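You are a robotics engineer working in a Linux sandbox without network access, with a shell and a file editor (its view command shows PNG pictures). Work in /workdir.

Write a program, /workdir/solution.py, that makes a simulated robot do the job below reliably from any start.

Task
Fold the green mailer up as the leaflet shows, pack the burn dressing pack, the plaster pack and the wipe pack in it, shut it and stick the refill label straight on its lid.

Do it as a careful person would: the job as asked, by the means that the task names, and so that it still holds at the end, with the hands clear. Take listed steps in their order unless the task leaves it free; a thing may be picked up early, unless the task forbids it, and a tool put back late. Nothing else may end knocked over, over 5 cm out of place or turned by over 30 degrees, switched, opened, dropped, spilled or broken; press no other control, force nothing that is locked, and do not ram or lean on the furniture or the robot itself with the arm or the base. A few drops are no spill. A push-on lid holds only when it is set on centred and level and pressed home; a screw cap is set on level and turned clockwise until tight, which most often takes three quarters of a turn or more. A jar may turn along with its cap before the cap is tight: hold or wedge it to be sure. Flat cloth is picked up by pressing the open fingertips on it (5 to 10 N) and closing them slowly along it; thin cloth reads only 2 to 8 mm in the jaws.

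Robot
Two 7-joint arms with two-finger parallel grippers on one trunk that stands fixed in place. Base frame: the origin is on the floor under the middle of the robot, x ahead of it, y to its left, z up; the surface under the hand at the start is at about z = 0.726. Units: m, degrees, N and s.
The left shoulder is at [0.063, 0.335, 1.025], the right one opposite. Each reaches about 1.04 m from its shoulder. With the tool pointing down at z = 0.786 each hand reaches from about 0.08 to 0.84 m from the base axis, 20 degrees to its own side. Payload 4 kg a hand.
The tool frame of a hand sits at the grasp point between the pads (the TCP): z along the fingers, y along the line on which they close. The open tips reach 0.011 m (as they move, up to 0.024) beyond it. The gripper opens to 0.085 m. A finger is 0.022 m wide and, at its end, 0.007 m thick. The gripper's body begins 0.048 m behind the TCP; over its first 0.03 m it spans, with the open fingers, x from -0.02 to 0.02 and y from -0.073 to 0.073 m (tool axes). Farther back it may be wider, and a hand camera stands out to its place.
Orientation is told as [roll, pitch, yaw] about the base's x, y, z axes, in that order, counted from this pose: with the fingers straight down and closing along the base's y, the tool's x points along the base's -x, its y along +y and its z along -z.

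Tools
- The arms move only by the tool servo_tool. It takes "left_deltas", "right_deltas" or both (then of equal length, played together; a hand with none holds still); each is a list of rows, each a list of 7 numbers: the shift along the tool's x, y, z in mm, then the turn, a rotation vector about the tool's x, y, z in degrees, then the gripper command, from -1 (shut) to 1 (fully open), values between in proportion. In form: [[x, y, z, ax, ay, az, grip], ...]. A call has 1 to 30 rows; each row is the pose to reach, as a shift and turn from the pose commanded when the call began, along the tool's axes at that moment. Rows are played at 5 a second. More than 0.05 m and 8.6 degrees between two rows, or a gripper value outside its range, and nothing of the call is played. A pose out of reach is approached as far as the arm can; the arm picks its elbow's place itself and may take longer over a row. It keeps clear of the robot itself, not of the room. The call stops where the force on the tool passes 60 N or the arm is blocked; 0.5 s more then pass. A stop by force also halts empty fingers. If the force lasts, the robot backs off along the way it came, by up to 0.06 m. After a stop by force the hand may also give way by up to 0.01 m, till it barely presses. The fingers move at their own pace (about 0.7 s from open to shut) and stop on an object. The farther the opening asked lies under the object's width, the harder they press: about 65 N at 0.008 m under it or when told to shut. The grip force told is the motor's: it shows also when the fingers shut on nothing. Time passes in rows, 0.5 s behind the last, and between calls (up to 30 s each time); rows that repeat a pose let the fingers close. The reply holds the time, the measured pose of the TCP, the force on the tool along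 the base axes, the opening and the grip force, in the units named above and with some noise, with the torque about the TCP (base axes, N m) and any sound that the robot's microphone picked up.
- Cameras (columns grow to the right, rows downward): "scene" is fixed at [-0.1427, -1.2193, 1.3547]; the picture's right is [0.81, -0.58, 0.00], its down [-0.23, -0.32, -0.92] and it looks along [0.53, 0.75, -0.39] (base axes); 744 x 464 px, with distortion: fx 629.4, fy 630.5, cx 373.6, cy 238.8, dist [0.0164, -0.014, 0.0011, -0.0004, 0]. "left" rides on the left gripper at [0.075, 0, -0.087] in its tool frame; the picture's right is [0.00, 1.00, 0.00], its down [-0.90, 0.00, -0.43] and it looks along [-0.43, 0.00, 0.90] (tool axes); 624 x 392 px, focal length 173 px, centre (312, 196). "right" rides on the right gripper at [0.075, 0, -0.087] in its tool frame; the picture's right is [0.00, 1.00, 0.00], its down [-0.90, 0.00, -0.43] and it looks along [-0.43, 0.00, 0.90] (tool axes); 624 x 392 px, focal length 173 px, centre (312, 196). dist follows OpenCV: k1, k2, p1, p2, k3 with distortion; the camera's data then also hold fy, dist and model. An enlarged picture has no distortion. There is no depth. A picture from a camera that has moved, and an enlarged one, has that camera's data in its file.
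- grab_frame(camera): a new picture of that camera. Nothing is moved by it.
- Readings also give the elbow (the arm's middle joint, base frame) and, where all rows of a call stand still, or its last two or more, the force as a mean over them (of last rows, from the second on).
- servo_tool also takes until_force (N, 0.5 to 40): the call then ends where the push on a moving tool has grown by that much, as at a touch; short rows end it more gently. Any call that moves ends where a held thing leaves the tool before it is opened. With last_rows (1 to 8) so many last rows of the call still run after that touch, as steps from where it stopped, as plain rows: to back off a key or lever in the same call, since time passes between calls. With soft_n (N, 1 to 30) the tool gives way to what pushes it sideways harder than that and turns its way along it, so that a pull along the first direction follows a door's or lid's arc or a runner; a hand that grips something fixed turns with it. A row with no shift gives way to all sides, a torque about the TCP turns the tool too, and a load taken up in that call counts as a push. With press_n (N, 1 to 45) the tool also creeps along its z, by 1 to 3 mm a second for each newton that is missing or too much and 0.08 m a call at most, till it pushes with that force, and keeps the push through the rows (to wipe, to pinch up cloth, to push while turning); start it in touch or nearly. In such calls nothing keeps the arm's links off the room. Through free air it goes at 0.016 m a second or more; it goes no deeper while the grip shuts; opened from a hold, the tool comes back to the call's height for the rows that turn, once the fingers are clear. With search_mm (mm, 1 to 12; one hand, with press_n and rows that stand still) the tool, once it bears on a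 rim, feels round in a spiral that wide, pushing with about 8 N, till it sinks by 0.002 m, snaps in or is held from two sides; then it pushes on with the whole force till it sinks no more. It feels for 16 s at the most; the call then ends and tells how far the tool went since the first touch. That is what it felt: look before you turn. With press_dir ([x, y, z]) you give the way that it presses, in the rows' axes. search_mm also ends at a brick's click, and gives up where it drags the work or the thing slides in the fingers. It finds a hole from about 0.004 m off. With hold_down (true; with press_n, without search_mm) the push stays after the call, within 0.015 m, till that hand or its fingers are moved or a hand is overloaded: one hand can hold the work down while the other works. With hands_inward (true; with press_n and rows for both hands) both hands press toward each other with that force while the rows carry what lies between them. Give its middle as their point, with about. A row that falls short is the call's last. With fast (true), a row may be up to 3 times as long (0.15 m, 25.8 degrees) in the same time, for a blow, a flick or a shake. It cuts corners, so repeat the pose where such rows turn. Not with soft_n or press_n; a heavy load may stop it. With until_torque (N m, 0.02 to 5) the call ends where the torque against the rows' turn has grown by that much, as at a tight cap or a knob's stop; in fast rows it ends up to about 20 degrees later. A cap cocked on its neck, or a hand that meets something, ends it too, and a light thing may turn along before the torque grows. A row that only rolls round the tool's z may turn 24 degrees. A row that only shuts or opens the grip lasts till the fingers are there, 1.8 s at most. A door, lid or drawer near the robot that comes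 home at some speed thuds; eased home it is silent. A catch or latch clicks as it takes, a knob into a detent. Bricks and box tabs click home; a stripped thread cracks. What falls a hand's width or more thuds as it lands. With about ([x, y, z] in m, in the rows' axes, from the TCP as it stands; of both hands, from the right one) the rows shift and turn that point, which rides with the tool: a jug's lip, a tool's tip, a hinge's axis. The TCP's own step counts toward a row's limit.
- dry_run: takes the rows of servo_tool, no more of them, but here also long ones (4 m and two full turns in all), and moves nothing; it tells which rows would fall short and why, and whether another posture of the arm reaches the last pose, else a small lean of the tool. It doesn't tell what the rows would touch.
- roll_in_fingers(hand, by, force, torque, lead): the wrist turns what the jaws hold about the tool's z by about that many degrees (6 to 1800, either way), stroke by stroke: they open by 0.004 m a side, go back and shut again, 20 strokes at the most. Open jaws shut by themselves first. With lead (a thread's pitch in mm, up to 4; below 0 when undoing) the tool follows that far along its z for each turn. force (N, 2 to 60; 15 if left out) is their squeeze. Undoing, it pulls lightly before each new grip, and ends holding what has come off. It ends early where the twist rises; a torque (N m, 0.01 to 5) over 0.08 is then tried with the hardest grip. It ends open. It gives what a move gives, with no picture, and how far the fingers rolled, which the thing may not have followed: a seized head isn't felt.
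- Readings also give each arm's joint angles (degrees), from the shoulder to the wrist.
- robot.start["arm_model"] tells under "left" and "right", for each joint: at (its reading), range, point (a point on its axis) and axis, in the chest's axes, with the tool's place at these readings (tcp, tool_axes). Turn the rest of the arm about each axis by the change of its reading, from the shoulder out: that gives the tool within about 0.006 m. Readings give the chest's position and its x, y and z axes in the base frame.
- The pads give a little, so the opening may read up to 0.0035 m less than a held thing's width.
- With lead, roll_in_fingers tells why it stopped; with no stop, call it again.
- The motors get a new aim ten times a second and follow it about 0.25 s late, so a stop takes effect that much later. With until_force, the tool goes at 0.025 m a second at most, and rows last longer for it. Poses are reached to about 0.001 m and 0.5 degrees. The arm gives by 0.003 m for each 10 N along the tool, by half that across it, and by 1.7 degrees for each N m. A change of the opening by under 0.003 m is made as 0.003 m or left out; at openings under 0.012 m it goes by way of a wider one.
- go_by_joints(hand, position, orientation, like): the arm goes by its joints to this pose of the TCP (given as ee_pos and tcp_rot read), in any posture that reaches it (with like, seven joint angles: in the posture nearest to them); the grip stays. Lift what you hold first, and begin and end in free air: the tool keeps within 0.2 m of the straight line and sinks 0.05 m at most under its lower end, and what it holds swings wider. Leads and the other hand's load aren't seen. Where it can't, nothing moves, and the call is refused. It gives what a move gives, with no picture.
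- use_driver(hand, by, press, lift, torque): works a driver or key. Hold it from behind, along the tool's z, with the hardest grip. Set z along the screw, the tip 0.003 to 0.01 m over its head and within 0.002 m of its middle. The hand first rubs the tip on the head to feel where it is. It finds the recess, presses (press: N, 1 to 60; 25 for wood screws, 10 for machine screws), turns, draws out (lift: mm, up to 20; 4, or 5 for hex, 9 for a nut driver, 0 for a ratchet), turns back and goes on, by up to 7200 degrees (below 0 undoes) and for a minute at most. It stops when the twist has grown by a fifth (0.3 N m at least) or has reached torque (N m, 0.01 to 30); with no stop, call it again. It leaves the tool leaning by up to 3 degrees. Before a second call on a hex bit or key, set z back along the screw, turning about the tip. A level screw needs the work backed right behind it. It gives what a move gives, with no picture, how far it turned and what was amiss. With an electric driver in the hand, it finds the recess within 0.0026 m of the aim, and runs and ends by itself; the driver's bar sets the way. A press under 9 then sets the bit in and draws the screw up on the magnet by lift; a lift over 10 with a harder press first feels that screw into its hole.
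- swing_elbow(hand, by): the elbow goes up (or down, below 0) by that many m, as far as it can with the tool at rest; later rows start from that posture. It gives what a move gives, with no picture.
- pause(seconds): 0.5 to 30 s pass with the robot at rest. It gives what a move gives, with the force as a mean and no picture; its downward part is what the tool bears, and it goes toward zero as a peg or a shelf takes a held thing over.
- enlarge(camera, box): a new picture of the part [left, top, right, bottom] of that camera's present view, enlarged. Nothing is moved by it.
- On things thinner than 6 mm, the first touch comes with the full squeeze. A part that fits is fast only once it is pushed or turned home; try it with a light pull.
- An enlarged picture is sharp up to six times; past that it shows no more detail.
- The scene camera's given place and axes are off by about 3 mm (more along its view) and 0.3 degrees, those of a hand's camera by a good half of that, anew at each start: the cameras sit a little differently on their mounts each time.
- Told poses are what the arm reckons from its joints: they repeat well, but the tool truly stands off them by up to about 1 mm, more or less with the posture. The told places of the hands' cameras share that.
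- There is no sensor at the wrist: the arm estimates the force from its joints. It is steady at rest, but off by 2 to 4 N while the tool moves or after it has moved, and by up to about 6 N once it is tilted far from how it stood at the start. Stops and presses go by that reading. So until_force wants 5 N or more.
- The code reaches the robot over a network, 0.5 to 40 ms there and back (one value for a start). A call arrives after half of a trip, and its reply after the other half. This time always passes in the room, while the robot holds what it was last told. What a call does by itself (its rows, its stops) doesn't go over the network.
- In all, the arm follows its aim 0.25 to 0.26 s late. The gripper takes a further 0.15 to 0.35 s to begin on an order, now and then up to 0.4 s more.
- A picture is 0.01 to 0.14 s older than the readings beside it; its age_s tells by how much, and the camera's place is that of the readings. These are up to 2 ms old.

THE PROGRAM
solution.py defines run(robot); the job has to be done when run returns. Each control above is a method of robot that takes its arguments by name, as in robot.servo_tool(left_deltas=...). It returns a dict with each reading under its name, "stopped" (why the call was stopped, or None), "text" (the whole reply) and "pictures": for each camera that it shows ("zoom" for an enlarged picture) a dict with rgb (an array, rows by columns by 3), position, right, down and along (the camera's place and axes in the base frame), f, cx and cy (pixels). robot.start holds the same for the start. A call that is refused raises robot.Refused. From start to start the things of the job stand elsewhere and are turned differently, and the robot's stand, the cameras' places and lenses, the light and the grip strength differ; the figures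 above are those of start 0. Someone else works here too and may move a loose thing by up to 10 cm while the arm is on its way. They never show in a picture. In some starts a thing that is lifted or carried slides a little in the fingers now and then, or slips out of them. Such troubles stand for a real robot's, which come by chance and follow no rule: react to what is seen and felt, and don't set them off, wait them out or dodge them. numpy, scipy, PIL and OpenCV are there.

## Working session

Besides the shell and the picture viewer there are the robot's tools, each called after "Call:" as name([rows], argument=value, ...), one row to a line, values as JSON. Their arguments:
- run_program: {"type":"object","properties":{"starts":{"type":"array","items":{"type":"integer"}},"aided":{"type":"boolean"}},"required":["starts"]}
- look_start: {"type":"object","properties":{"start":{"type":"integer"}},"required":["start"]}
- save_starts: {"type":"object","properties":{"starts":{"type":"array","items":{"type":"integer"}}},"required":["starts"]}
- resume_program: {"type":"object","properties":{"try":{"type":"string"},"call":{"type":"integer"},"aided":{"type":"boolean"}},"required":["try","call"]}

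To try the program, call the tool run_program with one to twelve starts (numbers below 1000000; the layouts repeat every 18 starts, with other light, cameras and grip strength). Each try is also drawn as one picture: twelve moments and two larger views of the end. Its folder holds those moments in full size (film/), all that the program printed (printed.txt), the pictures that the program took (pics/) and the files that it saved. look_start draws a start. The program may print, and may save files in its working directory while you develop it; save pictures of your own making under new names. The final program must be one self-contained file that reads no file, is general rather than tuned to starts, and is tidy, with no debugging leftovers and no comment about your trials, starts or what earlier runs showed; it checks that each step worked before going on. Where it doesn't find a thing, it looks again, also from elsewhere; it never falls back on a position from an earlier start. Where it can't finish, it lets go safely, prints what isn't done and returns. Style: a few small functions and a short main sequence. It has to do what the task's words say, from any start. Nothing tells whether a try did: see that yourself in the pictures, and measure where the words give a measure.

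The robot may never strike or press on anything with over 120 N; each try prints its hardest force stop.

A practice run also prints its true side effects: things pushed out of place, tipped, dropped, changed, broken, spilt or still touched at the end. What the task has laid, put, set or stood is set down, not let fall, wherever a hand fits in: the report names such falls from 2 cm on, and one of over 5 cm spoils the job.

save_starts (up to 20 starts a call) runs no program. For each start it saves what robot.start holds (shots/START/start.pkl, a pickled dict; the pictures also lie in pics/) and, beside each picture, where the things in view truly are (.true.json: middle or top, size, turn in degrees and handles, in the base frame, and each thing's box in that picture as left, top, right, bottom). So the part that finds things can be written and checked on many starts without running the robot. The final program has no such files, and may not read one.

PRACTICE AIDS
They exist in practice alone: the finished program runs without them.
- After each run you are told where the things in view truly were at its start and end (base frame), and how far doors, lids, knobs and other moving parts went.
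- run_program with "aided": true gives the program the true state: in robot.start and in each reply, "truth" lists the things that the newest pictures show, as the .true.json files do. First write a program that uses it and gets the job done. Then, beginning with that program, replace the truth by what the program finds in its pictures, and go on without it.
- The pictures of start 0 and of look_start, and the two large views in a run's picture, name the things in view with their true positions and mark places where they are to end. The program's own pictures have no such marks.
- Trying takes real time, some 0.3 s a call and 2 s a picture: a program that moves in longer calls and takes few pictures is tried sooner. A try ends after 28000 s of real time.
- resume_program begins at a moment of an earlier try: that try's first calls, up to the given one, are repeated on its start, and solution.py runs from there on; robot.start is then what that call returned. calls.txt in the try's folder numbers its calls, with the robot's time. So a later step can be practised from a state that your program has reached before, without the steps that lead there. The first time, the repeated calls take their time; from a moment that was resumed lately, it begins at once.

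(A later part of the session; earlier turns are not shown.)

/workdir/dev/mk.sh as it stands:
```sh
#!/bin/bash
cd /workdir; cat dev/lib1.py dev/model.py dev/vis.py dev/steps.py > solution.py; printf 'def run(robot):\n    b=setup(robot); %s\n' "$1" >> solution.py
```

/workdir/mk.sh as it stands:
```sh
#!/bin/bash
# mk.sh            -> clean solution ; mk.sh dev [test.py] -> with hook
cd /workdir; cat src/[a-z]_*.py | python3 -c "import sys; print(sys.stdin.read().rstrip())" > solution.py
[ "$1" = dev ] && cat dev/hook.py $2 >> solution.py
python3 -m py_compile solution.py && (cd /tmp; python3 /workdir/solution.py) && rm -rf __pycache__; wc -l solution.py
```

```bash
cd /workdir && cat src/d_slide.py src/g_lid.py src/h_label.py
```

```text
# ---------------------------------------------------------------- the table

class Bench:
    """The table top as seen from above: its front edge and the room that is left on it."""

    def __init__(self, views, box):
        blank = np.zeros(GRID.shape[:2], "u1")
        for outline in mailer_outlines(box):
            cv2.fillPoly(blank, [np.stack(cells(outline)[::-1], 1).astype("i4")], 1)
        blank = ndimage.binary_dilation(blank, iterations=3)
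        red, blue, light = np.moveaxis([view.sample(cv2.GaussianBlur(view.colours, (0, 0), 1),
                                                    level(GRID, box["z"])) for view in views], 3, 0)
        foreign = np.where((light < -1.1) | (red > 0.2), 1, np.clip((blue - red) / 0.16, 0, 1))
        foreign[:, blank] = np.nan
        rise = np.nansum(sum(np.roll(foreign, k, 1) - np.roll(foreign, -k, 1) for k in (1, 3)), 0)
        line = level(np.outer(np.arange(-480, 480, CELL), (0, 1)), 0)
        self.edge = max((dict(x=x, y=0, z=0, yaw=yaw) for x in range(340, 500, 2)
                         for yaw in np.arange(-14, 14, 0.4)),
                        key=lambda edge: rise[cells(to_world(edge, line))].sum())
        taken = (np.fmin.reduce(foreign) > 0.45) & (self.depth(GRID) > 10)
        taken = ndimage.binary_opening(ndimage.binary_fill_holes(taken), np.ones((5, 5)))
        self.room = ndimage.distance_transform_edt(~taken) * CELL
        bare = GRID[(np.fmin.reduce(foreign) < 0.3) & (abs(self.depth(GRID) - 60) < 40)][:, 1]
        self.left_end = np.percentile(bare, 99)

    def depth(self, points):
        return (points[..., :2] - (self.edge["x"], 0)) @ heading(self.edge["yaw"])

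    def clearance(self, frame, points):
        return self.room[cells(to_world(frame, points))].min()

    def best_place(self, places, footprint, best_y=0):
        """Of the places with room enough for a footprint, the handiest."""
        return max(places, key=lambda place: min(self.clearance({**place, "z": 0}, footprint), 40)
                   - 0.05 * abs(place["y"] - best_y))

    def place_at_edge(self):
        spots = to_world(self.edge, [(130 - OVERHANG, v, 0) for v in range(-300, 300, 4)])
        return self.best_place([dict(x=x, y=y, yaw=self.edge["yaw"]) for x, y, _ in spots],
                               np.vstack([RIM, RIM + (40, 0, 0)]))

    def place_for_side(self, side):
        places = [dict(x=np.clip(63 + np.sqrt(660 ** 2 - (335 + abs(y)) ** 2), 520, 600), y=y, yaw=0)
                  for y in range(-240, 200, 4)]
        return self.best_place([{**place, "x": place["x"] + max(
            80 - self.depth(vec(place["x"], place["y"])), 0)} for place in places],
            patch((-70, 70), (-70, 320) if side == LEFT else (-225, 225), 40))

    def place_for_box(self, x):
        return self.best_place([dict(x=x, y=y, yaw=0) for y in range(-200, 200, 4)],
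                               patch((-70, 70), (-150, 130), 20), -44)

    def way(self, box, goal):
        """Frames that take the flat blank to a goal, round whatever else is on the table."""
        def middle(frame):
            return vec(frame["x"], frame["y"]) + 58 * heading(frame["yaw"])

        shift, turn = middle(goal) - middle(box), wrap(goal["yaw"] - box["yaw"])
        count = int(max(abs(turn) / 4, np.linalg.norm(shift) / 10)) + 2
        detours = patch((-120, 120), (-120, 120), 31)[..., :2]
        costs, stages = [], []
        for part in [0] * 5 + [*np.linspace(0, 1, count)] + [1] * 3:
            yaw = box["yaw"] + part * turn
            spots = middle(box) + part * shift + detours - 58 * heading(yaw)
            rim, notches = (spots[..., None, :] + points[:, :2] @ rot("z", yaw)[:2, :2].T
                            for points in (RIM, NOTCHES))
            cost = (np.maximum(25 - self.room[cells(rim)].min(-1), 0) ** 2
                    + np.maximum(110 - self.depth(spots + 58 * heading(yaw)), 0) ** 2
                    + np.maximum(15 - self.depth(notches).min(-1), 0)
                    + 0.2 * np.linalg.norm(detours, axis=-1))
            costs.append(cost + ndimage.minimum_filter(costs[-1], 3) if costs
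                         else 1e9 * abs(detours).sum(-1))
            stages.append((spots, yaw))
        way, index = [], (15, 15)
        for cost, (spots, yaw) in zip(costs[::-1], stages[::-1]):
            steps = abs(detours - detours[index]).max(-1) < (9 if way else 1)
            index = np.unravel_index(np.where(steps, cost, np.inf).argmin(), cost.shape)
            way.insert(0, dict(x=spots[index][0], y=spots[index][1], yaw=yaw))
        return way


OVERHANG = 36
RIM = level(np.vstack([np.linspace(corner, following, 6) for *_, outline in PANELS.values()
                       for corner, following in zip(outline, outline[1:] + outline[:1])]), 0)
NOTCHES = vec(*itertools.product((-61.5, 61.5), (-151.5, 151.5)))


def survey(rig):
    """Finds the flat blank and maps the table."""
    for x in (520, 600, 440):
        stand_back(rig, 0, x)
        views = [snapshot(rig, side) for side in HANDS]
        box, score = search(views, "green", mailer_outlines, rig.table_z)
        if score > 0.6:
            box = fit(views, "green", mailer_outlines, box, z=4)
            bench = Bench(views, box)
            rig.table_z, rig.width[LEFT] = box["z"], bench.left_end
            return bench, {**box, "fixed": set()}
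    raise Trouble("the flat mailer is not to be seen")


def in_notch(frame, side, notch, slack, height):
    """The pose, in the base frame, of a fingertip in a corner between an ear and a side wall."""
    corner = to_world(frame, (*side * notch, height))
    reach = corner[:2] - (63, 335 * side)
    axes = rot("z", azimuth(reach)) @ lean(-90 * side, 0, max(np.linalg.norm(reach) - 640, 0) / 5.5)
    ways = rot("z", frame["yaw"]).T * vec(*np.sign(side * notch), 1)[:, None]
    return Pose(corner + (tip_extent(axes, ways) + (slack, slack, 0)) @ ways, axes)


def slide_blank(rig, bench, box):
    """Two fingertips in opposite notches slide the blank till its front wall overhangs the edge."""
    def stretch(notch):
        askew = [abs(wrap(azimuth(notch) + frame["yaw"] - 90)) for frame in way]
        count = np.argmax(vec(*askew, 180) > 72)
        return count, -max(askew[:count + 1])

    def fingers(*stops):
        return {side: [in_notch({**box, **frame}, side, notch, *rest) for frame, *rest in stops]
                for side in HANDS}

    goal = bench.place_at_edge()
    for _ in range(8):
        box["yaw"] = wrap(box["yaw"])
        if "felt" in box and apart(box, goal) < 8 and abs(box["yaw"] - goal["yaw"]) < 3:
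            return
        way = bench.way(box, goal)
        notch = max(NOTCHES, key=stretch)
        way = way[:stretch(notch)[0]]
        slide = [(frame, 1.2, -1) for frame in way + way[-1:] * 2]
        leave = [(way[-1], 6, 1), (way[-1], 6, 30), (way[-1], 6, 200)]
        paths = fingers((box, 12, 200), (box, 12, 0), *slide, *leave)
        for side in sorted(HANDS, key=lambda side: -side * paths[side][0].tip[1]):
            rig.approach(side, paths[side], box["y"])
        rig.follow(fingers((box, 12, 120)))
        look(rig, box)
        if apart(box, way[0]) > 8:
            continue
        rig.follow(fingers((box, 12, 18)))
        rig.table_z = box["z"] = np.mean([rig.feel(side, 38) for side in HANDS])
        rig.follow(fingers((box, 12, -1), (box, 1.2, -1)), step=5)
        rig.follow(fingers(*slide), step=9)
        rig.follow(fingers(*leave))
        box.update(way[-1], felt=True)
        look(rig, box)
    raise Trouble("the blank does not come to the table's edge")


# ---------------------------------------------------------------- shutting the lid

BRACED_X = 555


def wings_inside(box):
    return box.get("lid", 0) > 24 and min(box["left_wing"], box["right_wing"]) > 45


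def fold_wings(rig, bench, box):
    """Both hands fold a wing each and tilt the lid till the wings are inside the side walls."""
    def on_wing(wing, lid):
        return pinching("left_wing", (214, 116), rot("y", 90) @ lean(-90, 12),
                        back=90, lid=lid, left_wing=wing)

    if wings_inside(box):
        return
    centre_box(rig, bench, box)
    square(box, "back")
    lid, come, fold = box.setdefault("lid", 0), {}, {}
    tilt = [on_wing(np.interp(a, (25, 50), (94, 90)), a) for a in np.linspace(lid, 58, 13)[1:]]
    leave = [Pose((-60, 105, 130), lean(0, 0, 40)), Pose((-35, 170, 170), lean(0, 0, 20)),
             Pose((-20, 180, 300), lean(0, 0, 15))]
    for side, hand in HANDS.items():
        fold[side] = [on_wing(a, lid) for a in np.linspace(box.setdefault(hand + "_wing", 0), 94, 14)]
        come[side] = [Pose((30, 175, 300), lean(-90, 5, 8), 50),
                      fold[side][0].opened(50).moved(0, 40, 70)]
        rig.prepare(box, side, come[side] + fold[side] + tilt + [tilt[-1].backed(32)] + leave)
    rig.move(box, come)
    rig.pinch(box, {side: fold[side][0] for side in HANDS}, 50, 35)
    rig.move(box, {side: fold[side] + tilt for side in HANDS})
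    rig.wait(8)
    rig.release(HANDS, 22, 32)
    rig.move(box, dict.fromkeys(HANDS, leave), step=20)
    look(rig, box, lid=38, left_wing=85, right_wing=85)
    check(wings_inside(box), "the wings are not inside the walls")


def brace_box(rig, box):
    """The left hand stands behind the back wall, so that the box stays. Gives its way back."""
    stop = Pose((71, 0, 55), lean(-15, 38, -19))
    way = [aloft(lean(0, 10, 15)), stop.moved(30, 170, 150), stop.moved(15, 20, 15), stop.moved(12, 0, 0)]
    rig.prepare(box, LEFT, way + [stop])
    rig.move(box, {LEFT: way})
    rig.move(box, {LEFT: [stop]}, step=4)
    return way[::-1]


def fold_tuck(rig, bench, box):
    """From the side, the right hand creases the tuck flap, and the lid so that it rests half shut."""
    def on_tuck(*stops):
        return [pinching("tuck", (284, 64), rot("y", 90) @ lean(90, 90), back=90, lid=lid, tuck=tuck)
                for lid, tuck in through(*stops)]

    if box.setdefault("tuck", 0) > 40:
        return
    square(box, "left_wing", "right_wing", angle=87)
    square(box, "lid", angle=box["lid"])
    centre_box(rig, bench, box, BRACED_X)
    half = max(box["lid"] - 3, 45)
    low = np.interp(box["lid"], (32, 42, 46), (77, 62, half))
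    tilt, fold = on_tuck((box["lid"] + 1, box["tuck"]), (low, 0)), on_tuck((low, 0), (half, 97))
    come = [aloft(tilt[0].axes), tilt[0].opened(56).backed(90)]
    ease = on_tuck((half, 97), (half, 58))
    leave = [ease[-1].backed(110), aloft(lean(45, 30, 10))]
    rig.prepare(box, RIGHT, come + tilt + fold + ease + leave)
    way_back = brace_box(rig, box)
    rig.move(box, {RIGHT: come})
    rig.pinch(box, {RIGHT: tilt[0]}, 56, 35)
    box["fixed"] -= {"lid"}
    for crease in tilt, fold:
        rig.move(box, {RIGHT: crease}, step=10, turn=6)
        rig.wait(10)
    rig.move(box, {RIGHT: ease}, turn=6)
    rig.release([RIGHT], 28, 45)
    rig.move(box, {RIGHT: leave, LEFT: way_back})
    look(rig, box, lid=half, tuck=55)
    check(box["tuck"] > 40, "the tuck flap is not creased")


def shut_lid(rig, bench, box):
    """With one finger on the tuck flap and one on the lid, the right hand leads the flap in."""
    def by_pad(panel, u, gap, near=22, **creases):
        turn, shift = panel_frames(dict(back=90, **creases))[panel]
        middle = rot("y", -near) @ (gap / 2 if panel == "tuck" else -gap / 2, 0, 0)
        return Pose(turn @ (u, 0, -CARD / 2) + shift + middle, lean(90, 0, near), gap)

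    def astride(lid, tuck, gap):
        near = np.clip(lid + tuck / 2 - 82, 3, 22)
        down_flap = min((gap * heading(lid - near)[0] - 2) / heading(tuck)[1], 46)
        return by_pad("tuck", 250 + down_flap, gap, near, lid=lid, tuck=tuck)

    centre_box(rig, bench, box, BRACED_X)
    half = np.clip(box["lid"] - 2, 48, 55)
    lead = [astride(*row) for row in through(
        (min(box["lid"], 55), 54, 72), (55, 70, 70), (half, 114, 48), (half + 3, 120, 48),
        (62, 120, 48), (70, 106, 48))]
    come = [aloft(lean(45, 10, 15), 48), lead[0].moved(0, 30, 110), lead[0].backed(35)]
    shut = [by_pad("lid", 206, 70, lid=lid) for lid in (70, 75, 80, 85, 90, 92)]
    press = [Pose((-45, 0, LID_HEIGHT + h), lean(90, 0, 10)) for h in (40, 10, -7, -7, -7, 15)]
    rig.prepare(box, RIGHT, come + lead + shut + press)
    way_back = brace_box(rig, box)
    rig.move(box, {RIGHT: come})
    rig.move(box, {RIGHT: lead}, step=5, turn=4, until_force=16)
    rig.move(box, {RIGHT: shut}, step=3, until_force=20)
    rig.move(box, {RIGHT: [shut[-1].moved(0, 0, 45)], LEFT: way_back})
    rig.move(box, {RIGHT: press}, step=6)
    height = rig.feel(RIGHT, 30) - box["z"]
    rig.move(box, {RIGHT: [press[0], aloft(lean(0, 10, 15))]})
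    look(rig, box, lid=90, tuck=90)
    check(height < LID_HEIGHT + 4 and min(box["lid"], box["tuck"]) > 75, "the lid is not shut")
    square(box, "lid", "tuck")


# ---------------------------------------------------------------- the label

FEEDER_HEIGHT, LID_HEIGHT = 75.5, 70.5
BEND, CREEP = vec(-15, 0, 0), vec(3, 3, 0)
WATCH = Pose((-15, -15, 140), lean(0, 12, 12))


def see_label(rig, z, allowed):
    """The label's frame, with u from its free end to its green heading, or None."""
    band = find_printed(rig, LEFT, "green", 102, 24, z, allowed)
    return band and shifted({**band, "yaw": wrap(band["yaw"], 180)}, -34, 0, 0)


def find_label(rig, bench, box):
    z = box["z"] + FEEDER_HEIGHT
    allowed = (GRID[..., 1] > box["y"] + 130) & (abs(bench.depth(GRID) - 200) < 220)
    for y, x in np.roll([(330, 520), (250, 600), (420, 480)], -rig.retries, 0):
        overview(rig, LEFT, y, x)
        if label := see_label(rig, z, allowed):
            return label
    raise Trouble("the label is not to be seen")


def measure_label(rig, side, expected, tilt=0, droop=0):
    """The frame of the label, from its white part as it shows against the lid."""
    def white(frame):
        return [to_world(frame, BEND + rectangle(us, (-51, 51)) @ rot("y", angle).T)
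                for us, angle in (((-31, 0), tilt), ((0, 37), tilt + droop))]

    view = snapshot(rig, side, to_world(expected, patch((-80, 80), (-90, 90))))
    label = fit([view], "pale", white, expected)
    spots = to_world(label, patch((-40, 10), (-45, 45)))
    check(view.sample(view.scores["pale"], spots).mean() > 0.3, "the label is not over the lid")
    return label


def label_spot(box):
    return shifted(box, 0, -20, LID_HEIGHT)


def dab(u, v, axes):
    return [Pose((u, v, h), axes) for h in (8, -6, -6, -6, 8)]


def lay_label(rig, bench, box):
    """The right hand peels the label off by a corner and lays it on the lid; the left pins it."""
    def by_corner(tilt, u=0, h=0, peel=0, gap=0):
        axes = rot("z", -slant) @ lean(-90, 0, 90)
        pose = Pose((-26 - 11 * heading(slant)[1], 32, 0), axes, gap).turned(rot("y", tilt), BEND)
        return pose.turned(rot("x", peel), (0, 32, 0)).moved(u, 0, h)

    def peels_off():
        rig.move(label, {RIGHT: tug})
        return rig.aim[RIGHT].tip[2] - rig.measured(RIGHT, 0).tip[2] < 2.8

    if box.get("labelled"):
        return
    centre_box(rig, bench, box)
    label = find_label(rig, bench, box)
    slant = np.clip(58 - label["yaw"], 35, 75)
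    come = [by_corner(4, -50, 200).backed(60), by_corner(4, -40, 40, gap=22)]
    tug = [by_corner(0, 0, -1)] * 2 + [by_corner(0, 0, 0, 5)] * 4 + [by_corner(0, 0, 9, 5)] * 2
    lift = [by_corner(0, 0, 20, 5), by_corner(15, -10, 70)]
    lay = [by_corner(*row) for row in ((15, 15, 70), (15, 15, 45), (22, 8, 30), (30, 3, 20),
                                       (37, 1, 10), (42, 0, 2))]
    free = lay[-1].opened(12).moved(*(rot("y", 42) @ (0, 0, 6)))
    leave = [free.backed(60).moved(0, 0, 60), free.backed(60).moved(30, 0, 180)]
    rig.approach(RIGHT, [pose.placed(label, RIGHT) for pose in come + [by_corner(4)] + lift]
                 + [pose.placed(label_spot(box), RIGHT) for pose in lay + leave])
    for _ in range(3):
        rig.follow({RIGHT: [come[1].placed(label, RIGHT)], LEFT: [WATCH.moved(*origin(label))]})
        before, label = label, see_label(rig, label["z"], near(label, 160, 160) & ~near(box, 90, 130))
        check(label, "the label is no longer there")
        if apart(label, before) < 12:
            break
    rig.move(label, {RIGHT: [by_corner(4, -30, gap=22)]})
    rig.move(label, {RIGHT: [by_corner(2, gap=22)]}, until_force=7)
    rig.move(label, {RIGHT: [by_corner(2)] * 5})
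    check(rig.gap(RIGHT) > 0.25, "the jaws missed the label")
    rig.holding[RIGHT] = 0.25
    check(any(peels_off() for _ in range(8)), "the label does not peel off")
    rig.move(label, {RIGHT: lift[:1]}, until_force=8)
    rig.move(label, {RIGHT: lift[1:]}, step=10)
    rig.move(label_spot(box), {RIGHT: lay[:1], LEFT: [WATCH]}, step=25)
    look(rig, box)
    spot = label_spot(box)
    rig.move(spot, {RIGHT: lay[:2], LEFT: [WATCH]}, step=10)
    hover = shifted(spot, 15, 0, 45)
    held = measure_label(rig, LEFT, hover, 15, 24)
    aim = {**shifted(hover, *to_frame(held, origin(spot)) - CREEP), "yaw": 2 * spot["yaw"] - held["yaw"]}
    rig.move(aim, {RIGHT: lay[1:]}, step=4, turn=3)
    over, pin, *_ = dab(36, 0, WATCH.axes)
    rig.move(spot, {LEFT: [over.moved(0, 0, 90), over]})
    rig.move(spot, {LEFT: [pin]}, step=3)
    rig.holding.clear()
    box["labelled"] = True
    rig.move(aim, {RIGHT: [free] * 4 + [free.backed(45)]}, step=3)
    rig.move(spot, {RIGHT: leave, LEFT: [WATCH, WATCH.moved(0, 250, 100)]})


def press_label(rig, bench, box):
    """The right hand presses the label on all over, then looks whether it sits straight."""
    spot, come = label_spot(box), [WATCH.moved(0, 150, 100), WATCH]
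    dabs = [pose for v in (0, 34, -34) for u in (0, 30, -30) for pose in dab(u, v, lean(0))]
    rig.prepare(spot, RIGHT, come + dabs)
    rig.move(spot, {RIGHT: come + dabs[:1]})
    rig.move(spot, {RIGHT: dabs}, step=7)
    rig.move(spot, {RIGHT: [WATCH]})
    look(rig, box)
    label = measure_label(rig, RIGHT, label_spot(box))
    check(abs(label["yaw"] - box["yaw"]) < 5 and apart(label, label_spot(box)) < 14,
          "the label sits askew")
```

```bash
cd /workdir && ./mk.sh && python3 dev/fake.py 0 2>&1 | tail -3; grep -n 'open(\|pickle\|truth\|log(' solution.py | head; md5sum solution.py; cp solution.py dev/clean_v1.py
```

```text
1370 solution.py
0 [(501, -125), (536, -125), (541, -120), (520, -212), (630, -44), (555, -44)] 492.0 roll_side-1/r:-11,q4,w384,l[983]
253:        margin = -5 * np.log(np.exp(-margins / 5).sum(0))
446:        r, g, b = cv2.split(np.log(cv2.GaussianBlur(picture["rgb"].astype("f4"), (0, 0), 0.7) + 3))
807a5f7c62cd5be65d2b89838f9dcddd  solution.py
```

Call:
run_program(starts=[100,101,102,103,104,105,106,107,108,109,110,111])

```text
start 100: the program ran to its end; ended at 980 s after 438 calls; force stops 0; side effects: none; picture: runs/082_start100/film.png
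truly, at the start (base frame, m): green mailer middle [0.582, -0.061, 0.723], turned -82.0 degrees; burn dressing pack middle [0.589, -0.516, 0.734], turned 109.0 degrees; green mailer inside top [0.586, -0.06, 0.725], turned -82.0 degrees; plaster pack middle [0.668, -0.489, 0.734], turned 107.0 degrees; wipe pack middle [0.509, -0.543, 0.734], turned 111.0 degrees; refill label middle [0.614, 0.28, 0.797], turned -115.0 degrees; green mailer left front ear middle [0.471, 0.047, 0.723], turned to -0.0 degrees (shut 90.0, open 0.0); green mailer left outer wall middle [0.563, 0.071, 0.723], turned to 0.0 degrees (shut 90.0, open 0.0); green mailer left wall top middle [0.557, 0.108, 0.723], turned to 0.0 degrees (shut 90.0, open 0.0); green mailer left inner wall middle [0.552, 0.145, 0.723], turned to 0.0 degrees (shut 90.0, open 0.0); green mailer front wall middle [0.487, -0.075, 0.723], turned to 0.0 degrees (shut 90.0, open 0.0); refill tray middle [0.589, -0.516, 0.729], turned 109.0 degrees; green mailer left back ear middle [0.658, 0.074, 0.723], turned to 0.0 degrees (shut 90.0, open 0.0); label feeder middle [0.647, 0.264, 0.759], turned -115.0 degrees; green mailer back wall middle [0.677, -0.047, 0.723], turned to -0.0 degrees (shut 90.0, open 0.0); green mailer right front ear middle [0.506, -0.196, 0.723], turned to -0.0 degrees (shut 90.0, open 0.0)
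truly, at the end (base frame, m): refill label middle [0.632, -0.064, 0.792], turned -91.0 degrees; green mailer lid middle [0.631, -0.043, 0.79], turned to 91.5 degrees (shut 90.0, open 0.0); green mailer right wall top middle [0.631, -0.138, 0.792], turned to 89.1 degrees (shut 90.0, open 0.0); green mailer left wall top middle [0.63, 0.052, 0.792], turned to 89.6 degrees (shut 90.0, open 0.0); green mailer front wall middle [0.568, -0.044, 0.758], turned to 89.4 degrees (shut 90.0, open 0.0); green mailer tuck flap middle [0.572, -0.044, 0.757], turned to 88.1 degrees (shut 90.0, open 0.0); green mailer right lid wing middle [0.632, -0.131, 0.764], turned to 89.1 degrees (shut 90.0, open 0.0); green mailer back wall middle [0.691, -0.043, 0.758], turned to 90.7 degrees (shut 90.0, open 0.0); green mailer right inner wall middle [0.631, -0.135, 0.759], turned to 90.3 degrees (shut 90.0, open 0.0); green mailer left lid wing middle [0.631, 0.044, 0.764], turned to 89.1 degrees (shut 90.0, open 0.0); green mailer right outer wall middle [0.631, -0.142, 0.758], turned to 89.6 degrees (shut 90.0, open 0.0); green mailer left inner wall middle [0.63, 0.048, 0.758], turned to 89.8 degrees (shut 90.0, open 0.0); green mailer left outer wall middle [0.63, 0.055, 0.758], turned to 89.6 degrees (shut 90.0, open 0.0); label feeder middle [0.647, 0.264, 0.759], turned -115.0 degrees; mailer leaflet middle [1.02, -0.067, 0.855], turned -92.0 degrees
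truly, parts that move: green mailer left front ear turns from 90 (shut) to 0 (open) degrees: -0 at the start, -9.1 to 172 on the way, 89.8 at the end; green mailer left outer wall turns from 90 (shut) to 0 (open) degrees: 0 at the start, 0 to 90.4 on the way, 89.6 at the end; green mailer left wall top turns from 90 (shut) to 0 (open) degrees: 0 at the start, 0 to 98.5 on the way, 89.6 at the end; green mailer left inner wall turns from 90 (shut) to 0 (open) degrees: 0 at the start, 0 to 105.9 on the way, 89.8 at the end; green mailer front wall turns from 90 (shut) to 0 (open) degrees: 0 at the start, 0 to 139.4 on the way, 89.4 at the end; green mailer left back ear turns from 90 (shut) to 0 (open) degrees: 0 at the start, -10.8 to 120.8 on the way, 89.6 at the end; green mailer back wall turns from 90 (shut) to 0 (open) degrees: -0 at the start, -0.4 to 146.3 on the way, 90.7 at the end; green mailer right front ear turns from 90 (shut) to 0 (open) degrees: -0 at the start, -9.1 to 171.9 on the way, 89.6 at the end

start 101: the program ran to its end; ended at 1016 s after 457 calls; force stops 0; side effects: none; picture: runs/082_start101/film.png
truly, at the start (base frame, m): green mailer middle [0.584, -0.021, 0.723], turned -121.0 degrees; burn dressing pack middle [0.5, -0.445, 0.734], turned 167.0 degrees; green mailer inside top [0.587, -0.023, 0.725], turned -121.0 degrees; plaster pack middle [0.52, -0.364, 0.734], turned 165.0 degrees; wipe pack middle [0.481, -0.528, 0.734], turned 169.0 degrees; refill label middle [0.593, 0.35, 0.797], turned -111.0 degrees; green mailer front wall middle [0.501, 0.027, 0.723], turned to 0.0 degrees (shut 90.0, open 0.0); green mailer right front ear middle [0.44, -0.079, 0.723], turned to -0.0 degrees (shut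 90.0, open 0.0); green mailer left front ear middle [0.565, 0.132, 0.723], turned to -0.0 degrees (shut 90.0, open 0.0); green mailer right inner wall middle [0.478, -0.2, 0.723], turned to 0.0 degrees (shut 90.0, open 0.0); green mailer right outer wall middle [0.516, -0.136, 0.723], turned to 0.0 degrees (shut 90.0, open 0.0); green mailer right wall top middle [0.497, -0.168, 0.723], turned to 0.0 degrees (shut 90.0, open 0.0); green mailer left outer wall middle [0.652, 0.093, 0.723], turned to 0.0 degrees (shut 90.0, open 0.0); refill tray middle [0.5, -0.445, 0.729], turned 167.0 degrees; green mailer left wall top middle [0.671, 0.126, 0.723], turned to 0.0 degrees (shut 90.0, open 0.0); green mailer back wall middle [0.667, -0.07, 0.723], turned to -0.0 degrees (shut 90.0, open 0.0)
truly, at the end (base frame, m): refill label middle [0.63, -0.065, 0.792], turned -90.0 degrees; green mailer lid middle [0.63, -0.044, 0.79], turned to 91.5 degrees (shut 90.0, open 0.0); green mailer right wall top middle [0.629, -0.139, 0.792], turned to 89.1 degrees (shut 90.0, open 0.0); green mailer left wall top middle [0.629, 0.052, 0.792], turned to 89.4 degrees (shut 90.0, open 0.0); green mailer front wall middle [0.567, -0.044, 0.757], turned to 89.4 degrees (shut 90.0, open 0.0); green mailer tuck flap middle [0.57, -0.044, 0.756], turned to 88.1 degrees (shut 90.0, open 0.0); green mailer right lid wing middle [0.63, -0.131, 0.764], turned to 89.1 degrees (shut 90.0, open 0.0); green mailer back wall middle [0.69, -0.043, 0.758], turned to 90.7 degrees (shut 90.0, open 0.0); green mailer left lid wing middle [0.63, 0.044, 0.764], turned to 89.1 degrees (shut 90.0, open 0.0); green mailer right inner wall middle [0.629, -0.135, 0.758], turned to 90.3 degrees (shut 90.0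, open 0.0); green mailer right outer wall middle [0.629, -0.142, 0.758], turned to 89.6 degrees (shut 90.0, open 0.0); green mailer left inner wall middle [0.629, 0.048, 0.758], turned to 90.0 degrees (shut 90.0, open 0.0); green mailer left outer wall middle [0.629, 0.055, 0.758], turned to 89.6 degrees (shut 90.0, open 0.0); label feeder middle [0.628, 0.337, 0.759], turned -111.0 degrees; mailer leaflet middle [1.027, -0.046, 0.854], turned -92.0 degrees
truly, parts that move: green mailer front wall turns from 90 (shut) to 0 (open) degrees: 0 at the start, 0 to 139.2 on the way, 89.4 at the end; green mailer right front ear turns from 90 (shut) to 0 (open) degrees: -0 at the start, -8.8 to 172 on the way, 89.6 at the end; green mailer left front ear turns from 90 (shut) to 0 (open) degrees: -0 at the start, -8.8 to 172 on the way, 89.8 at the end; green mailer right inner wall turns from 90 (shut) to 0 (open) degrees: 0 at the start, 0 to 108.9 on the way, 90.3 at the end; green mailer right outer wall turns from 90 (shut) to 0 (open) degrees: 0 at the start, -0.8 to 90.7 on the way, 89.6 at the end; green mailer right wall top turns from 90 (shut) to 0 (open) degrees: 0 at the start, 0 to 93 on the way, 89.1 at the end; green mailer left outer wall turns from 90 (shut) to 0 (open) degrees: 0 at the start, 0 to 90.4 on the way, 89.6 at the end; green mailer left wall top turns from 90 (shut) to 0 (open) degrees: 0 at the start, 0 to 98 on the way, 89.4 at the end
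Trying to raise the left wall: the hold slipped.

start 102: the program ran to its end; ended at 930 s after 425 calls; force stops 0; side effects: none; picture: runs/082_start102/film.png
truly, at the start (base frame, m): green mailer middle [0.617, 0.078, 0.726], turned -88.0 degrees; burn dressing pack middle [0.692, -0.373, 0.737], turned 144.0 degrees; green mailer inside top [0.621, 0.078, 0.728], turned -88.0 degrees; plaster pack middle [0.741, -0.306, 0.737], turned 142.0 degrees; wipe pack middle [0.642, -0.442, 0.737], turned 146.0 degrees; refill label middle [0.638, 0.397, 0.8], turned -102.0 degrees; green mailer left front ear middle [0.519, 0.198, 0.726], turned to -0.0 degrees (shut 90.0, open 0.0); green mailer left outer wall middle [0.613, 0.211, 0.726], turned to 0.0 degrees (shut 90.0, open 0.0); green mailer left wall top middle [0.612, 0.249, 0.726], turned to 0.0 degrees (shut 90.0, open 0.0); green mailer front wall middle [0.522, 0.075, 0.726], turned to 0.0 degrees (shut 90.0, open 0.0); green mailer left inner wall middle [0.611, 0.286, 0.726], turned to 0.0 degrees (shut 90.0, open 0.0); refill tray middle [0.692, -0.373, 0.732], turned 144.0 degrees; green mailer left back ear middle [0.708, 0.204, 0.726], turned to 0.0 degrees (shut 90.0, open 0.0); label feeder middle [0.674, 0.389, 0.762], turned -102.0 degrees; green mailer right inner wall middle [0.624, -0.13, 0.726], turned to 0.0 degrees (shut 90.0, open 0.0); green mailer back wall middle [0.713, 0.081, 0.726], turned to -0.0 degrees (shut 90.0, open 0.0)
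truly, at the end (base frame, m): refill label middle [0.63, -0.065, 0.795], turned -91.0 degrees; green mailer lid middle [0.63, -0.044, 0.793], turned to 91.5 degrees (shut 90.0, open 0.0); green mailer right wall top middle [0.629, -0.139, 0.795], turned to 90.5 degrees (shut 90.0, open 0.0); green mailer left wall top middle [0.63, 0.051, 0.795], turned to 91.6 degrees (shut 90.0, open 0.0); green mailer front wall middle [0.568, -0.044, 0.761], turned to 89.4 degrees (shut 90.0, open 0.0); green mailer tuck flap middle [0.571, -0.044, 0.76], turned to 88.1 degrees (shut 90.0, open 0.0); green mailer right lid wing middle [0.631, -0.131, 0.767], turned to 89.1 degrees (shut 90.0, open 0.0); green mailer back wall middle [0.691, -0.044, 0.761], turned to 90.7 degrees (shut 90.0, open 0.0); green mailer right inner wall middle [0.629, -0.135, 0.761], turned to 88.9 degrees (shut 90.0, open 0.0); green mailer left lid wing middle [0.631, 0.044, 0.767], turned to 89.1 degrees (shut 90.0, open 0.0); green mailer right outer wall middle [0.629, -0.142, 0.761], turned to 89.6 degrees (shut 90.0, open 0.0); green mailer left inner wall middle [0.63, 0.048, 0.761], turned to 87.8 degrees (shut 90.0, open 0.0); green mailer left outer wall middle [0.63, 0.055, 0.761], turned to 89.6 degrees (shut 90.0, open 0.0); label feeder middle [0.674, 0.389, 0.762], turned -102.0 degrees; refill tray middle [0.692, -0.373, 0.732], turned 144.0 degrees
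truly, parts that move: green mailer left front ear turns from 90 (shut) to 0 (open) degrees: -0 at the start, -13.5 to 172 on the way, 89.8 at the end; green mailer left outer wall turns from 90 (shut) to 0 (open) degrees: 0 at the start, 0 to 90.4 on the way, 89.6 at the end; green mailer left wall top turns from 90 (shut) to 0 (open) degrees: 0 at the start, 0 to 99.2 on the way, 91.6 at the end; green mailer front wall turns from 90 (shut) to 0 (open) degrees: 0 at the start, 0 to 141.4 on the way, 89.4 at the end; green mailer left inner wall turns from 90 (shut) to 0 (open) degrees: 0 at the start, -0.3 to 99.2 on the way, 87.8 at the end; green mailer left back ear turns from 90 (shut) to 0 (open) degrees: 0 at the start, -14.6 to 120 on the way, 89.6 at the end; green mailer right inner wall turns from 90 (shut) to 0 (open) degrees: 0 at the start, -0.8 to 101.4 on the way, 88.9 at the end; green mailer back wall turns from 90 (shut) to 0 (open) degrees: -0 at the start, -0.2 to 148.5 on the way, 90.7 at the end

start 103: the program ran to its end; ended at 927 s after 426 calls; force stops 0; side effects: none; picture: runs/082_start103/film.png
truly, at the start (base frame, m): green mailer middle [0.588, 0.103, 0.733], turned -81.0 degrees; burn dressing pack middle [0.665, -0.332, 0.744], turned -10.0 degrees; green mailer inside top [0.592, 0.104, 0.735], turned -81.0 degrees; plaster pack middle [0.651, -0.414, 0.744], turned -12.0 degrees; wipe pack middle [0.68, -0.248, 0.744], turned -8.0 degrees; refill label middle [0.463, 0.404, 0.807], turned -78.0 degrees; green mailer left front ear middle [0.474, 0.208, 0.733], turned to -0.0 degrees (shut 90.0, open 0.0); green mailer left outer wall middle [0.566, 0.234, 0.733], turned to 0.0 degrees (shut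 90.0, open 0.0); green mailer left wall top middle [0.56, 0.271, 0.733], turned to 0.0 degrees (shut 90.0, open 0.0); green mailer left inner wall middle [0.554, 0.308, 0.733], turned to 0.0 degrees (shut 90.0, open 0.0); green mailer front wall middle [0.493, 0.087, 0.733], turned to 0.0 degrees (shut 90.0, open 0.0); label feeder middle [0.499, 0.411, 0.769], turned -78.0 degrees; green mailer left back ear middle [0.661, 0.239, 0.733], turned to 0.0 degrees (shut 90.0, open 0.0); green mailer back wall middle [0.682, 0.119, 0.733], turned to -0.0 degrees (shut 90.0, open 0.0); green mailer right front ear middle [0.514, -0.033, 0.733], turned to -0.0 degrees (shut 90.0, open 0.0); green mailer right outer wall middle [0.609, -0.028, 0.733], turned to 0.0 degrees (shut 90.0, open 0.0)
truly, at the end (base frame, m): refill label middle [0.631, -0.02, 0.802], turned -91.0 degrees; green mailer lid middle [0.631, 0.0, 0.8], turned to 91.5 degrees (shut 90.0, open 0.0); green mailer right wall top middle [0.63, -0.096, 0.802], turned to 90.3 degrees (shut 90.0, open 0.0); green mailer left wall top middle [0.63, 0.095, 0.802], turned to 90.4 degrees (shut 90.0, open 0.0); green mailer front wall middle [0.568, 0.0, 0.767], turned to 89.4 degrees (shut 90.0, open 0.0); green mailer tuck flap middle [0.571, 0.0, 0.766], turned to 88.1 degrees (shut 90.0, open 0.0); green mailer right lid wing middle [0.631, -0.088, 0.774], turned to 89.1 degrees (shut 90.0, open 0.0); green mailer back wall middle [0.691, 0.0, 0.768], turned to 90.7 degrees (shut 90.0, open 0.0); green mailer left lid wing middle [0.631, 0.087, 0.774], turned to 89.1 degrees (shut 90.0, open 0.0); green mailer right inner wall middle [0.63, -0.092, 0.768], turned to 89.1 degrees (shut 90.0, open 0.0); green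 mailer right outer wall middle [0.63, -0.099, 0.768], turned to 89.6 degrees (shut 90.0, open 0.0); green mailer left inner wall middle [0.63, 0.091, 0.768], turned to 89.0 degrees (shut 90.0, open 0.0); green mailer left outer wall middle [0.63, 0.098, 0.768], turned to 89.6 degrees (shut 90.0, open 0.0); label feeder middle [0.499, 0.411, 0.769], turned -78.0 degrees; refill tray middle [0.665, -0.332, 0.739], turned -10.0 degrees; mailer leaflet middle [1.01, 0.152, 0.864], turned -83.0 degrees
truly, parts that move: green mailer left front ear turns from 90 (shut) to 0 (open) degrees: -0 at the start, -19.7 to 172 on the way, 89.8 at the end; green mailer left outer wall turns from 90 (shut) to 0 (open) degrees: 0 at the start, -0.1 to 90.4 on the way, 89.6 at the end; green mailer left wall top turns from 90 (shut) to 0 (open) degrees: 0 at the start, 0 to 99.2 on the way, 90.4 at the end; green mailer left inner wall turns from 90 (shut) to 0 (open) degrees: 0 at the start, 0 to 107.7 on the way, 89 at the end; green mailer front wall turns from 90 (shut) to 0 (open) degrees: 0 at the start, 0 to 143.5 on the way, 89.4 at the end; green mailer left back ear turns from 90 (shut) to 0 (open) degrees: 0 at the start, -15.4 to 120.6 on the way, 89.6 at the end; green mailer back wall turns from 90 (shut) to 0 (open) degrees: -0 at the start, -0.1 to 148.8 on the way, 90.7 at the end; green mailer right front ear turns from 90 (shut) to 0 (open) degrees: -0 at the start, -19.7 to 172 on the way, 89.8 at the end

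start 104: the program ran to its end; ended at 1051 s after 493 calls; force stops 0; side effects: none; picture: runs/082_start104/film.png
truly, at the start (base frame, m): green mailer middle [0.652, 0.229, 0.726], turned 149.0 degrees; burn dressing pack middle [0.695, -0.226, 0.737], turned -80.0 degrees; green mailer inside top [0.65, 0.226, 0.728], turned 149.0 degrees; plaster pack middle [0.613, -0.241, 0.737], turned -82.0 degrees; wipe pack middle [0.779, -0.212, 0.737], turned -78.0 degrees; refill label middle [0.598, 0.521, 0.8], turned -70.0 degrees; green mailer tuck flap middle [0.507, -0.012, 0.726], turned to -0.0 degrees (shut 90.0, open 0.0); green mailer right back ear middle [0.498, 0.211, 0.726], turned to 0.0 degrees (shut 90.0, open 0.0); green mailer right wall top middle [0.506, 0.317, 0.726], turned to 0.0 degrees (shut 90.0, open 0.0); green mailer right outer wall middle [0.538, 0.298, 0.726], turned to 0.0 degrees (shut 90.0, open 0.0); green mailer right inner wall middle [0.474, 0.337, 0.726], turned to 0.0 degrees (shut 90.0, open 0.0); green mailer left lid wing middle [0.65, 0.007, 0.726], turned to 0.0 degrees (shut 90.0, open 0.0); refill tray middle [0.695, -0.226, 0.732], turned -80.0 degrees; green mailer right lid wing middle [0.457, 0.124, 0.726], turned to 0.0 degrees (shut 90.0, open 0.0); green mailer lid middle [0.554, 0.066, 0.726], turned to 0.0 degrees (shut 90.0, open 0.0); green mailer right front ear middle [0.596, 0.373, 0.726], turned to -0.0 degrees (shut 90.0, open 0.0)
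truly, at the end (base frame, m): refill label middle [0.634, 0.014, 0.795], turned -90.0 degrees; green mailer lid middle [0.635, 0.034, 0.793], turned to 91.5 degrees (shut 90.0, open 0.0); green mailer right wall top middle [0.635, -0.061, 0.795], turned to 91.1 degrees (shut 90.0, open 0.0); green mailer left wall top middle [0.633, 0.129, 0.795], turned to 90.8 degrees (shut 90.0, open 0.0); green mailer front wall middle [0.572, 0.033, 0.761], turned to 89.4 degrees (shut 90.0, open 0.0); green mailer tuck flap middle [0.575, 0.033, 0.76], turned to 88.1 degrees (shut 90.0, open 0.0); green mailer right lid wing middle [0.636, -0.053, 0.767], turned to 89.1 degrees (shut 90.0, open 0.0); green mailer right inner wall middle [0.635, -0.057, 0.761], turned to 88.3 degrees (shut 90.0, open 0.0); green mailer back wall middle [0.695, 0.035, 0.761], turned to 90.7 degrees (shut 90.0, open 0.0); green mailer left lid wing middle [0.634, 0.122, 0.767], turned to 89.1 degrees (shut 90.0, open 0.0); green mailer right outer wall middle [0.635, -0.064, 0.761], turned to 89.6 degrees (shut 90.0, open 0.0); green mailer left inner wall middle [0.633, 0.126, 0.761], turned to 88.6 degrees (shut 90.0, open 0.0); green mailer left outer wall middle [0.633, 0.133, 0.761], turned to 89.6 degrees (shut 90.0, open 0.0); refill tray middle [0.695, -0.226, 0.732], turned -80.0 degrees; green plug middle [0.767, 0.326, 1.421], turned 5.0 degrees; label feeder middle [0.633, 0.534, 0.762], turned -70.0 degrees
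truly, parts that move: green mailer tuck flap turns from 90 (shut) to 0 (open) degrees: -0 at the start, -0 to 117 on the way, 88.1 at the end; green mailer right back ear turns from 90 (shut) to 0 (open) degrees: 0 at the start, -30.2 to 118 on the way, 89.6 at the end; green mailer right wall top turns from 90 (shut) to 0 (open) degrees: 0 at the start, -0.3 to 98.6 on the way, 91.1 at the end; green mailer right outer wall turns from 90 (shut) to 0 (open) degrees: 0 at the start, 0 to 90.6 on the way, 89.6 at the end; green mailer right inner wall turns from 90 (shut) to 0 (open) degrees: 0 at the start, -0.4 to 97.9 on the way, 88.3 at the end; green mailer left lid wing turns from 90 (shut) to 0 (open) degrees: 0 at the start, 0 to 90.3 on the way, 89.1 at the end; green mailer right lid wing turns from 90 (shut) to 0 (open) degrees: 0 at the start, 0 to 89.7 on the way, 89.1 at the end; green mailer lid turns from 90 (shut) to 0 (open) degrees: 0 at the start, -1.4 to 91.5 on the way, 91.5 at the end
Trying to pack the wipe pack: the hold slipped.

start 105: the program ran to its end; ended at 1027 s after 457 calls; force stops 0; side effects: none; picture: runs/082_start105/film.png
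truly, at the start (base frame, m): green mailer middle [0.586, 0.061, 0.736], turned -126.0 degrees; burn dressing pack middle [0.71, -0.402, 0.746], turned -177.0 degrees; green mailer inside top [0.589, 0.059, 0.737], turned -126.0 degrees; plaster pack middle [0.705, -0.319, 0.746], turned -179.0 degrees; wipe pack middle [0.715, -0.487, 0.746], turned -174.0 degrees; refill label middle [0.631, 0.395, 0.809], turned -122.0 degrees; green mailer front wall middle [0.508, 0.117, 0.736], turned to 0.0 degrees (shut 90.0, open 0.0); green mailer right front ear middle [0.438, 0.017, 0.736], turned to -0.0 degrees (shut 90.0, open 0.0); green mailer right outer wall middle [0.508, -0.047, 0.736], turned to 0.0 degrees (shut 90.0, open 0.0); green mailer left front ear middle [0.581, 0.216, 0.736], turned to -0.0 degrees (shut 90.0, open 0.0); green mailer right wall top middle [0.486, -0.077, 0.736], turned to 0.0 degrees (shut 90.0, open 0.0); green mailer right inner wall middle [0.464, -0.107, 0.736], turned to 0.0 degrees (shut 90.0, open 0.0); green mailer left outer wall middle [0.664, 0.169, 0.736], turned to 0.0 degrees (shut 90.0, open 0.0); green mailer back wall middle [0.664, 0.005, 0.736], turned to -0.0 degrees (shut 90.0, open 0.0); green mailer right back ear middle [0.591, -0.093, 0.736], turned to 0.0 degrees (shut 90.0, open 0.0); green mailer left wall top middle [0.686, 0.2, 0.736], turned to 0.0 degrees (shut 90.0, open 0.0)
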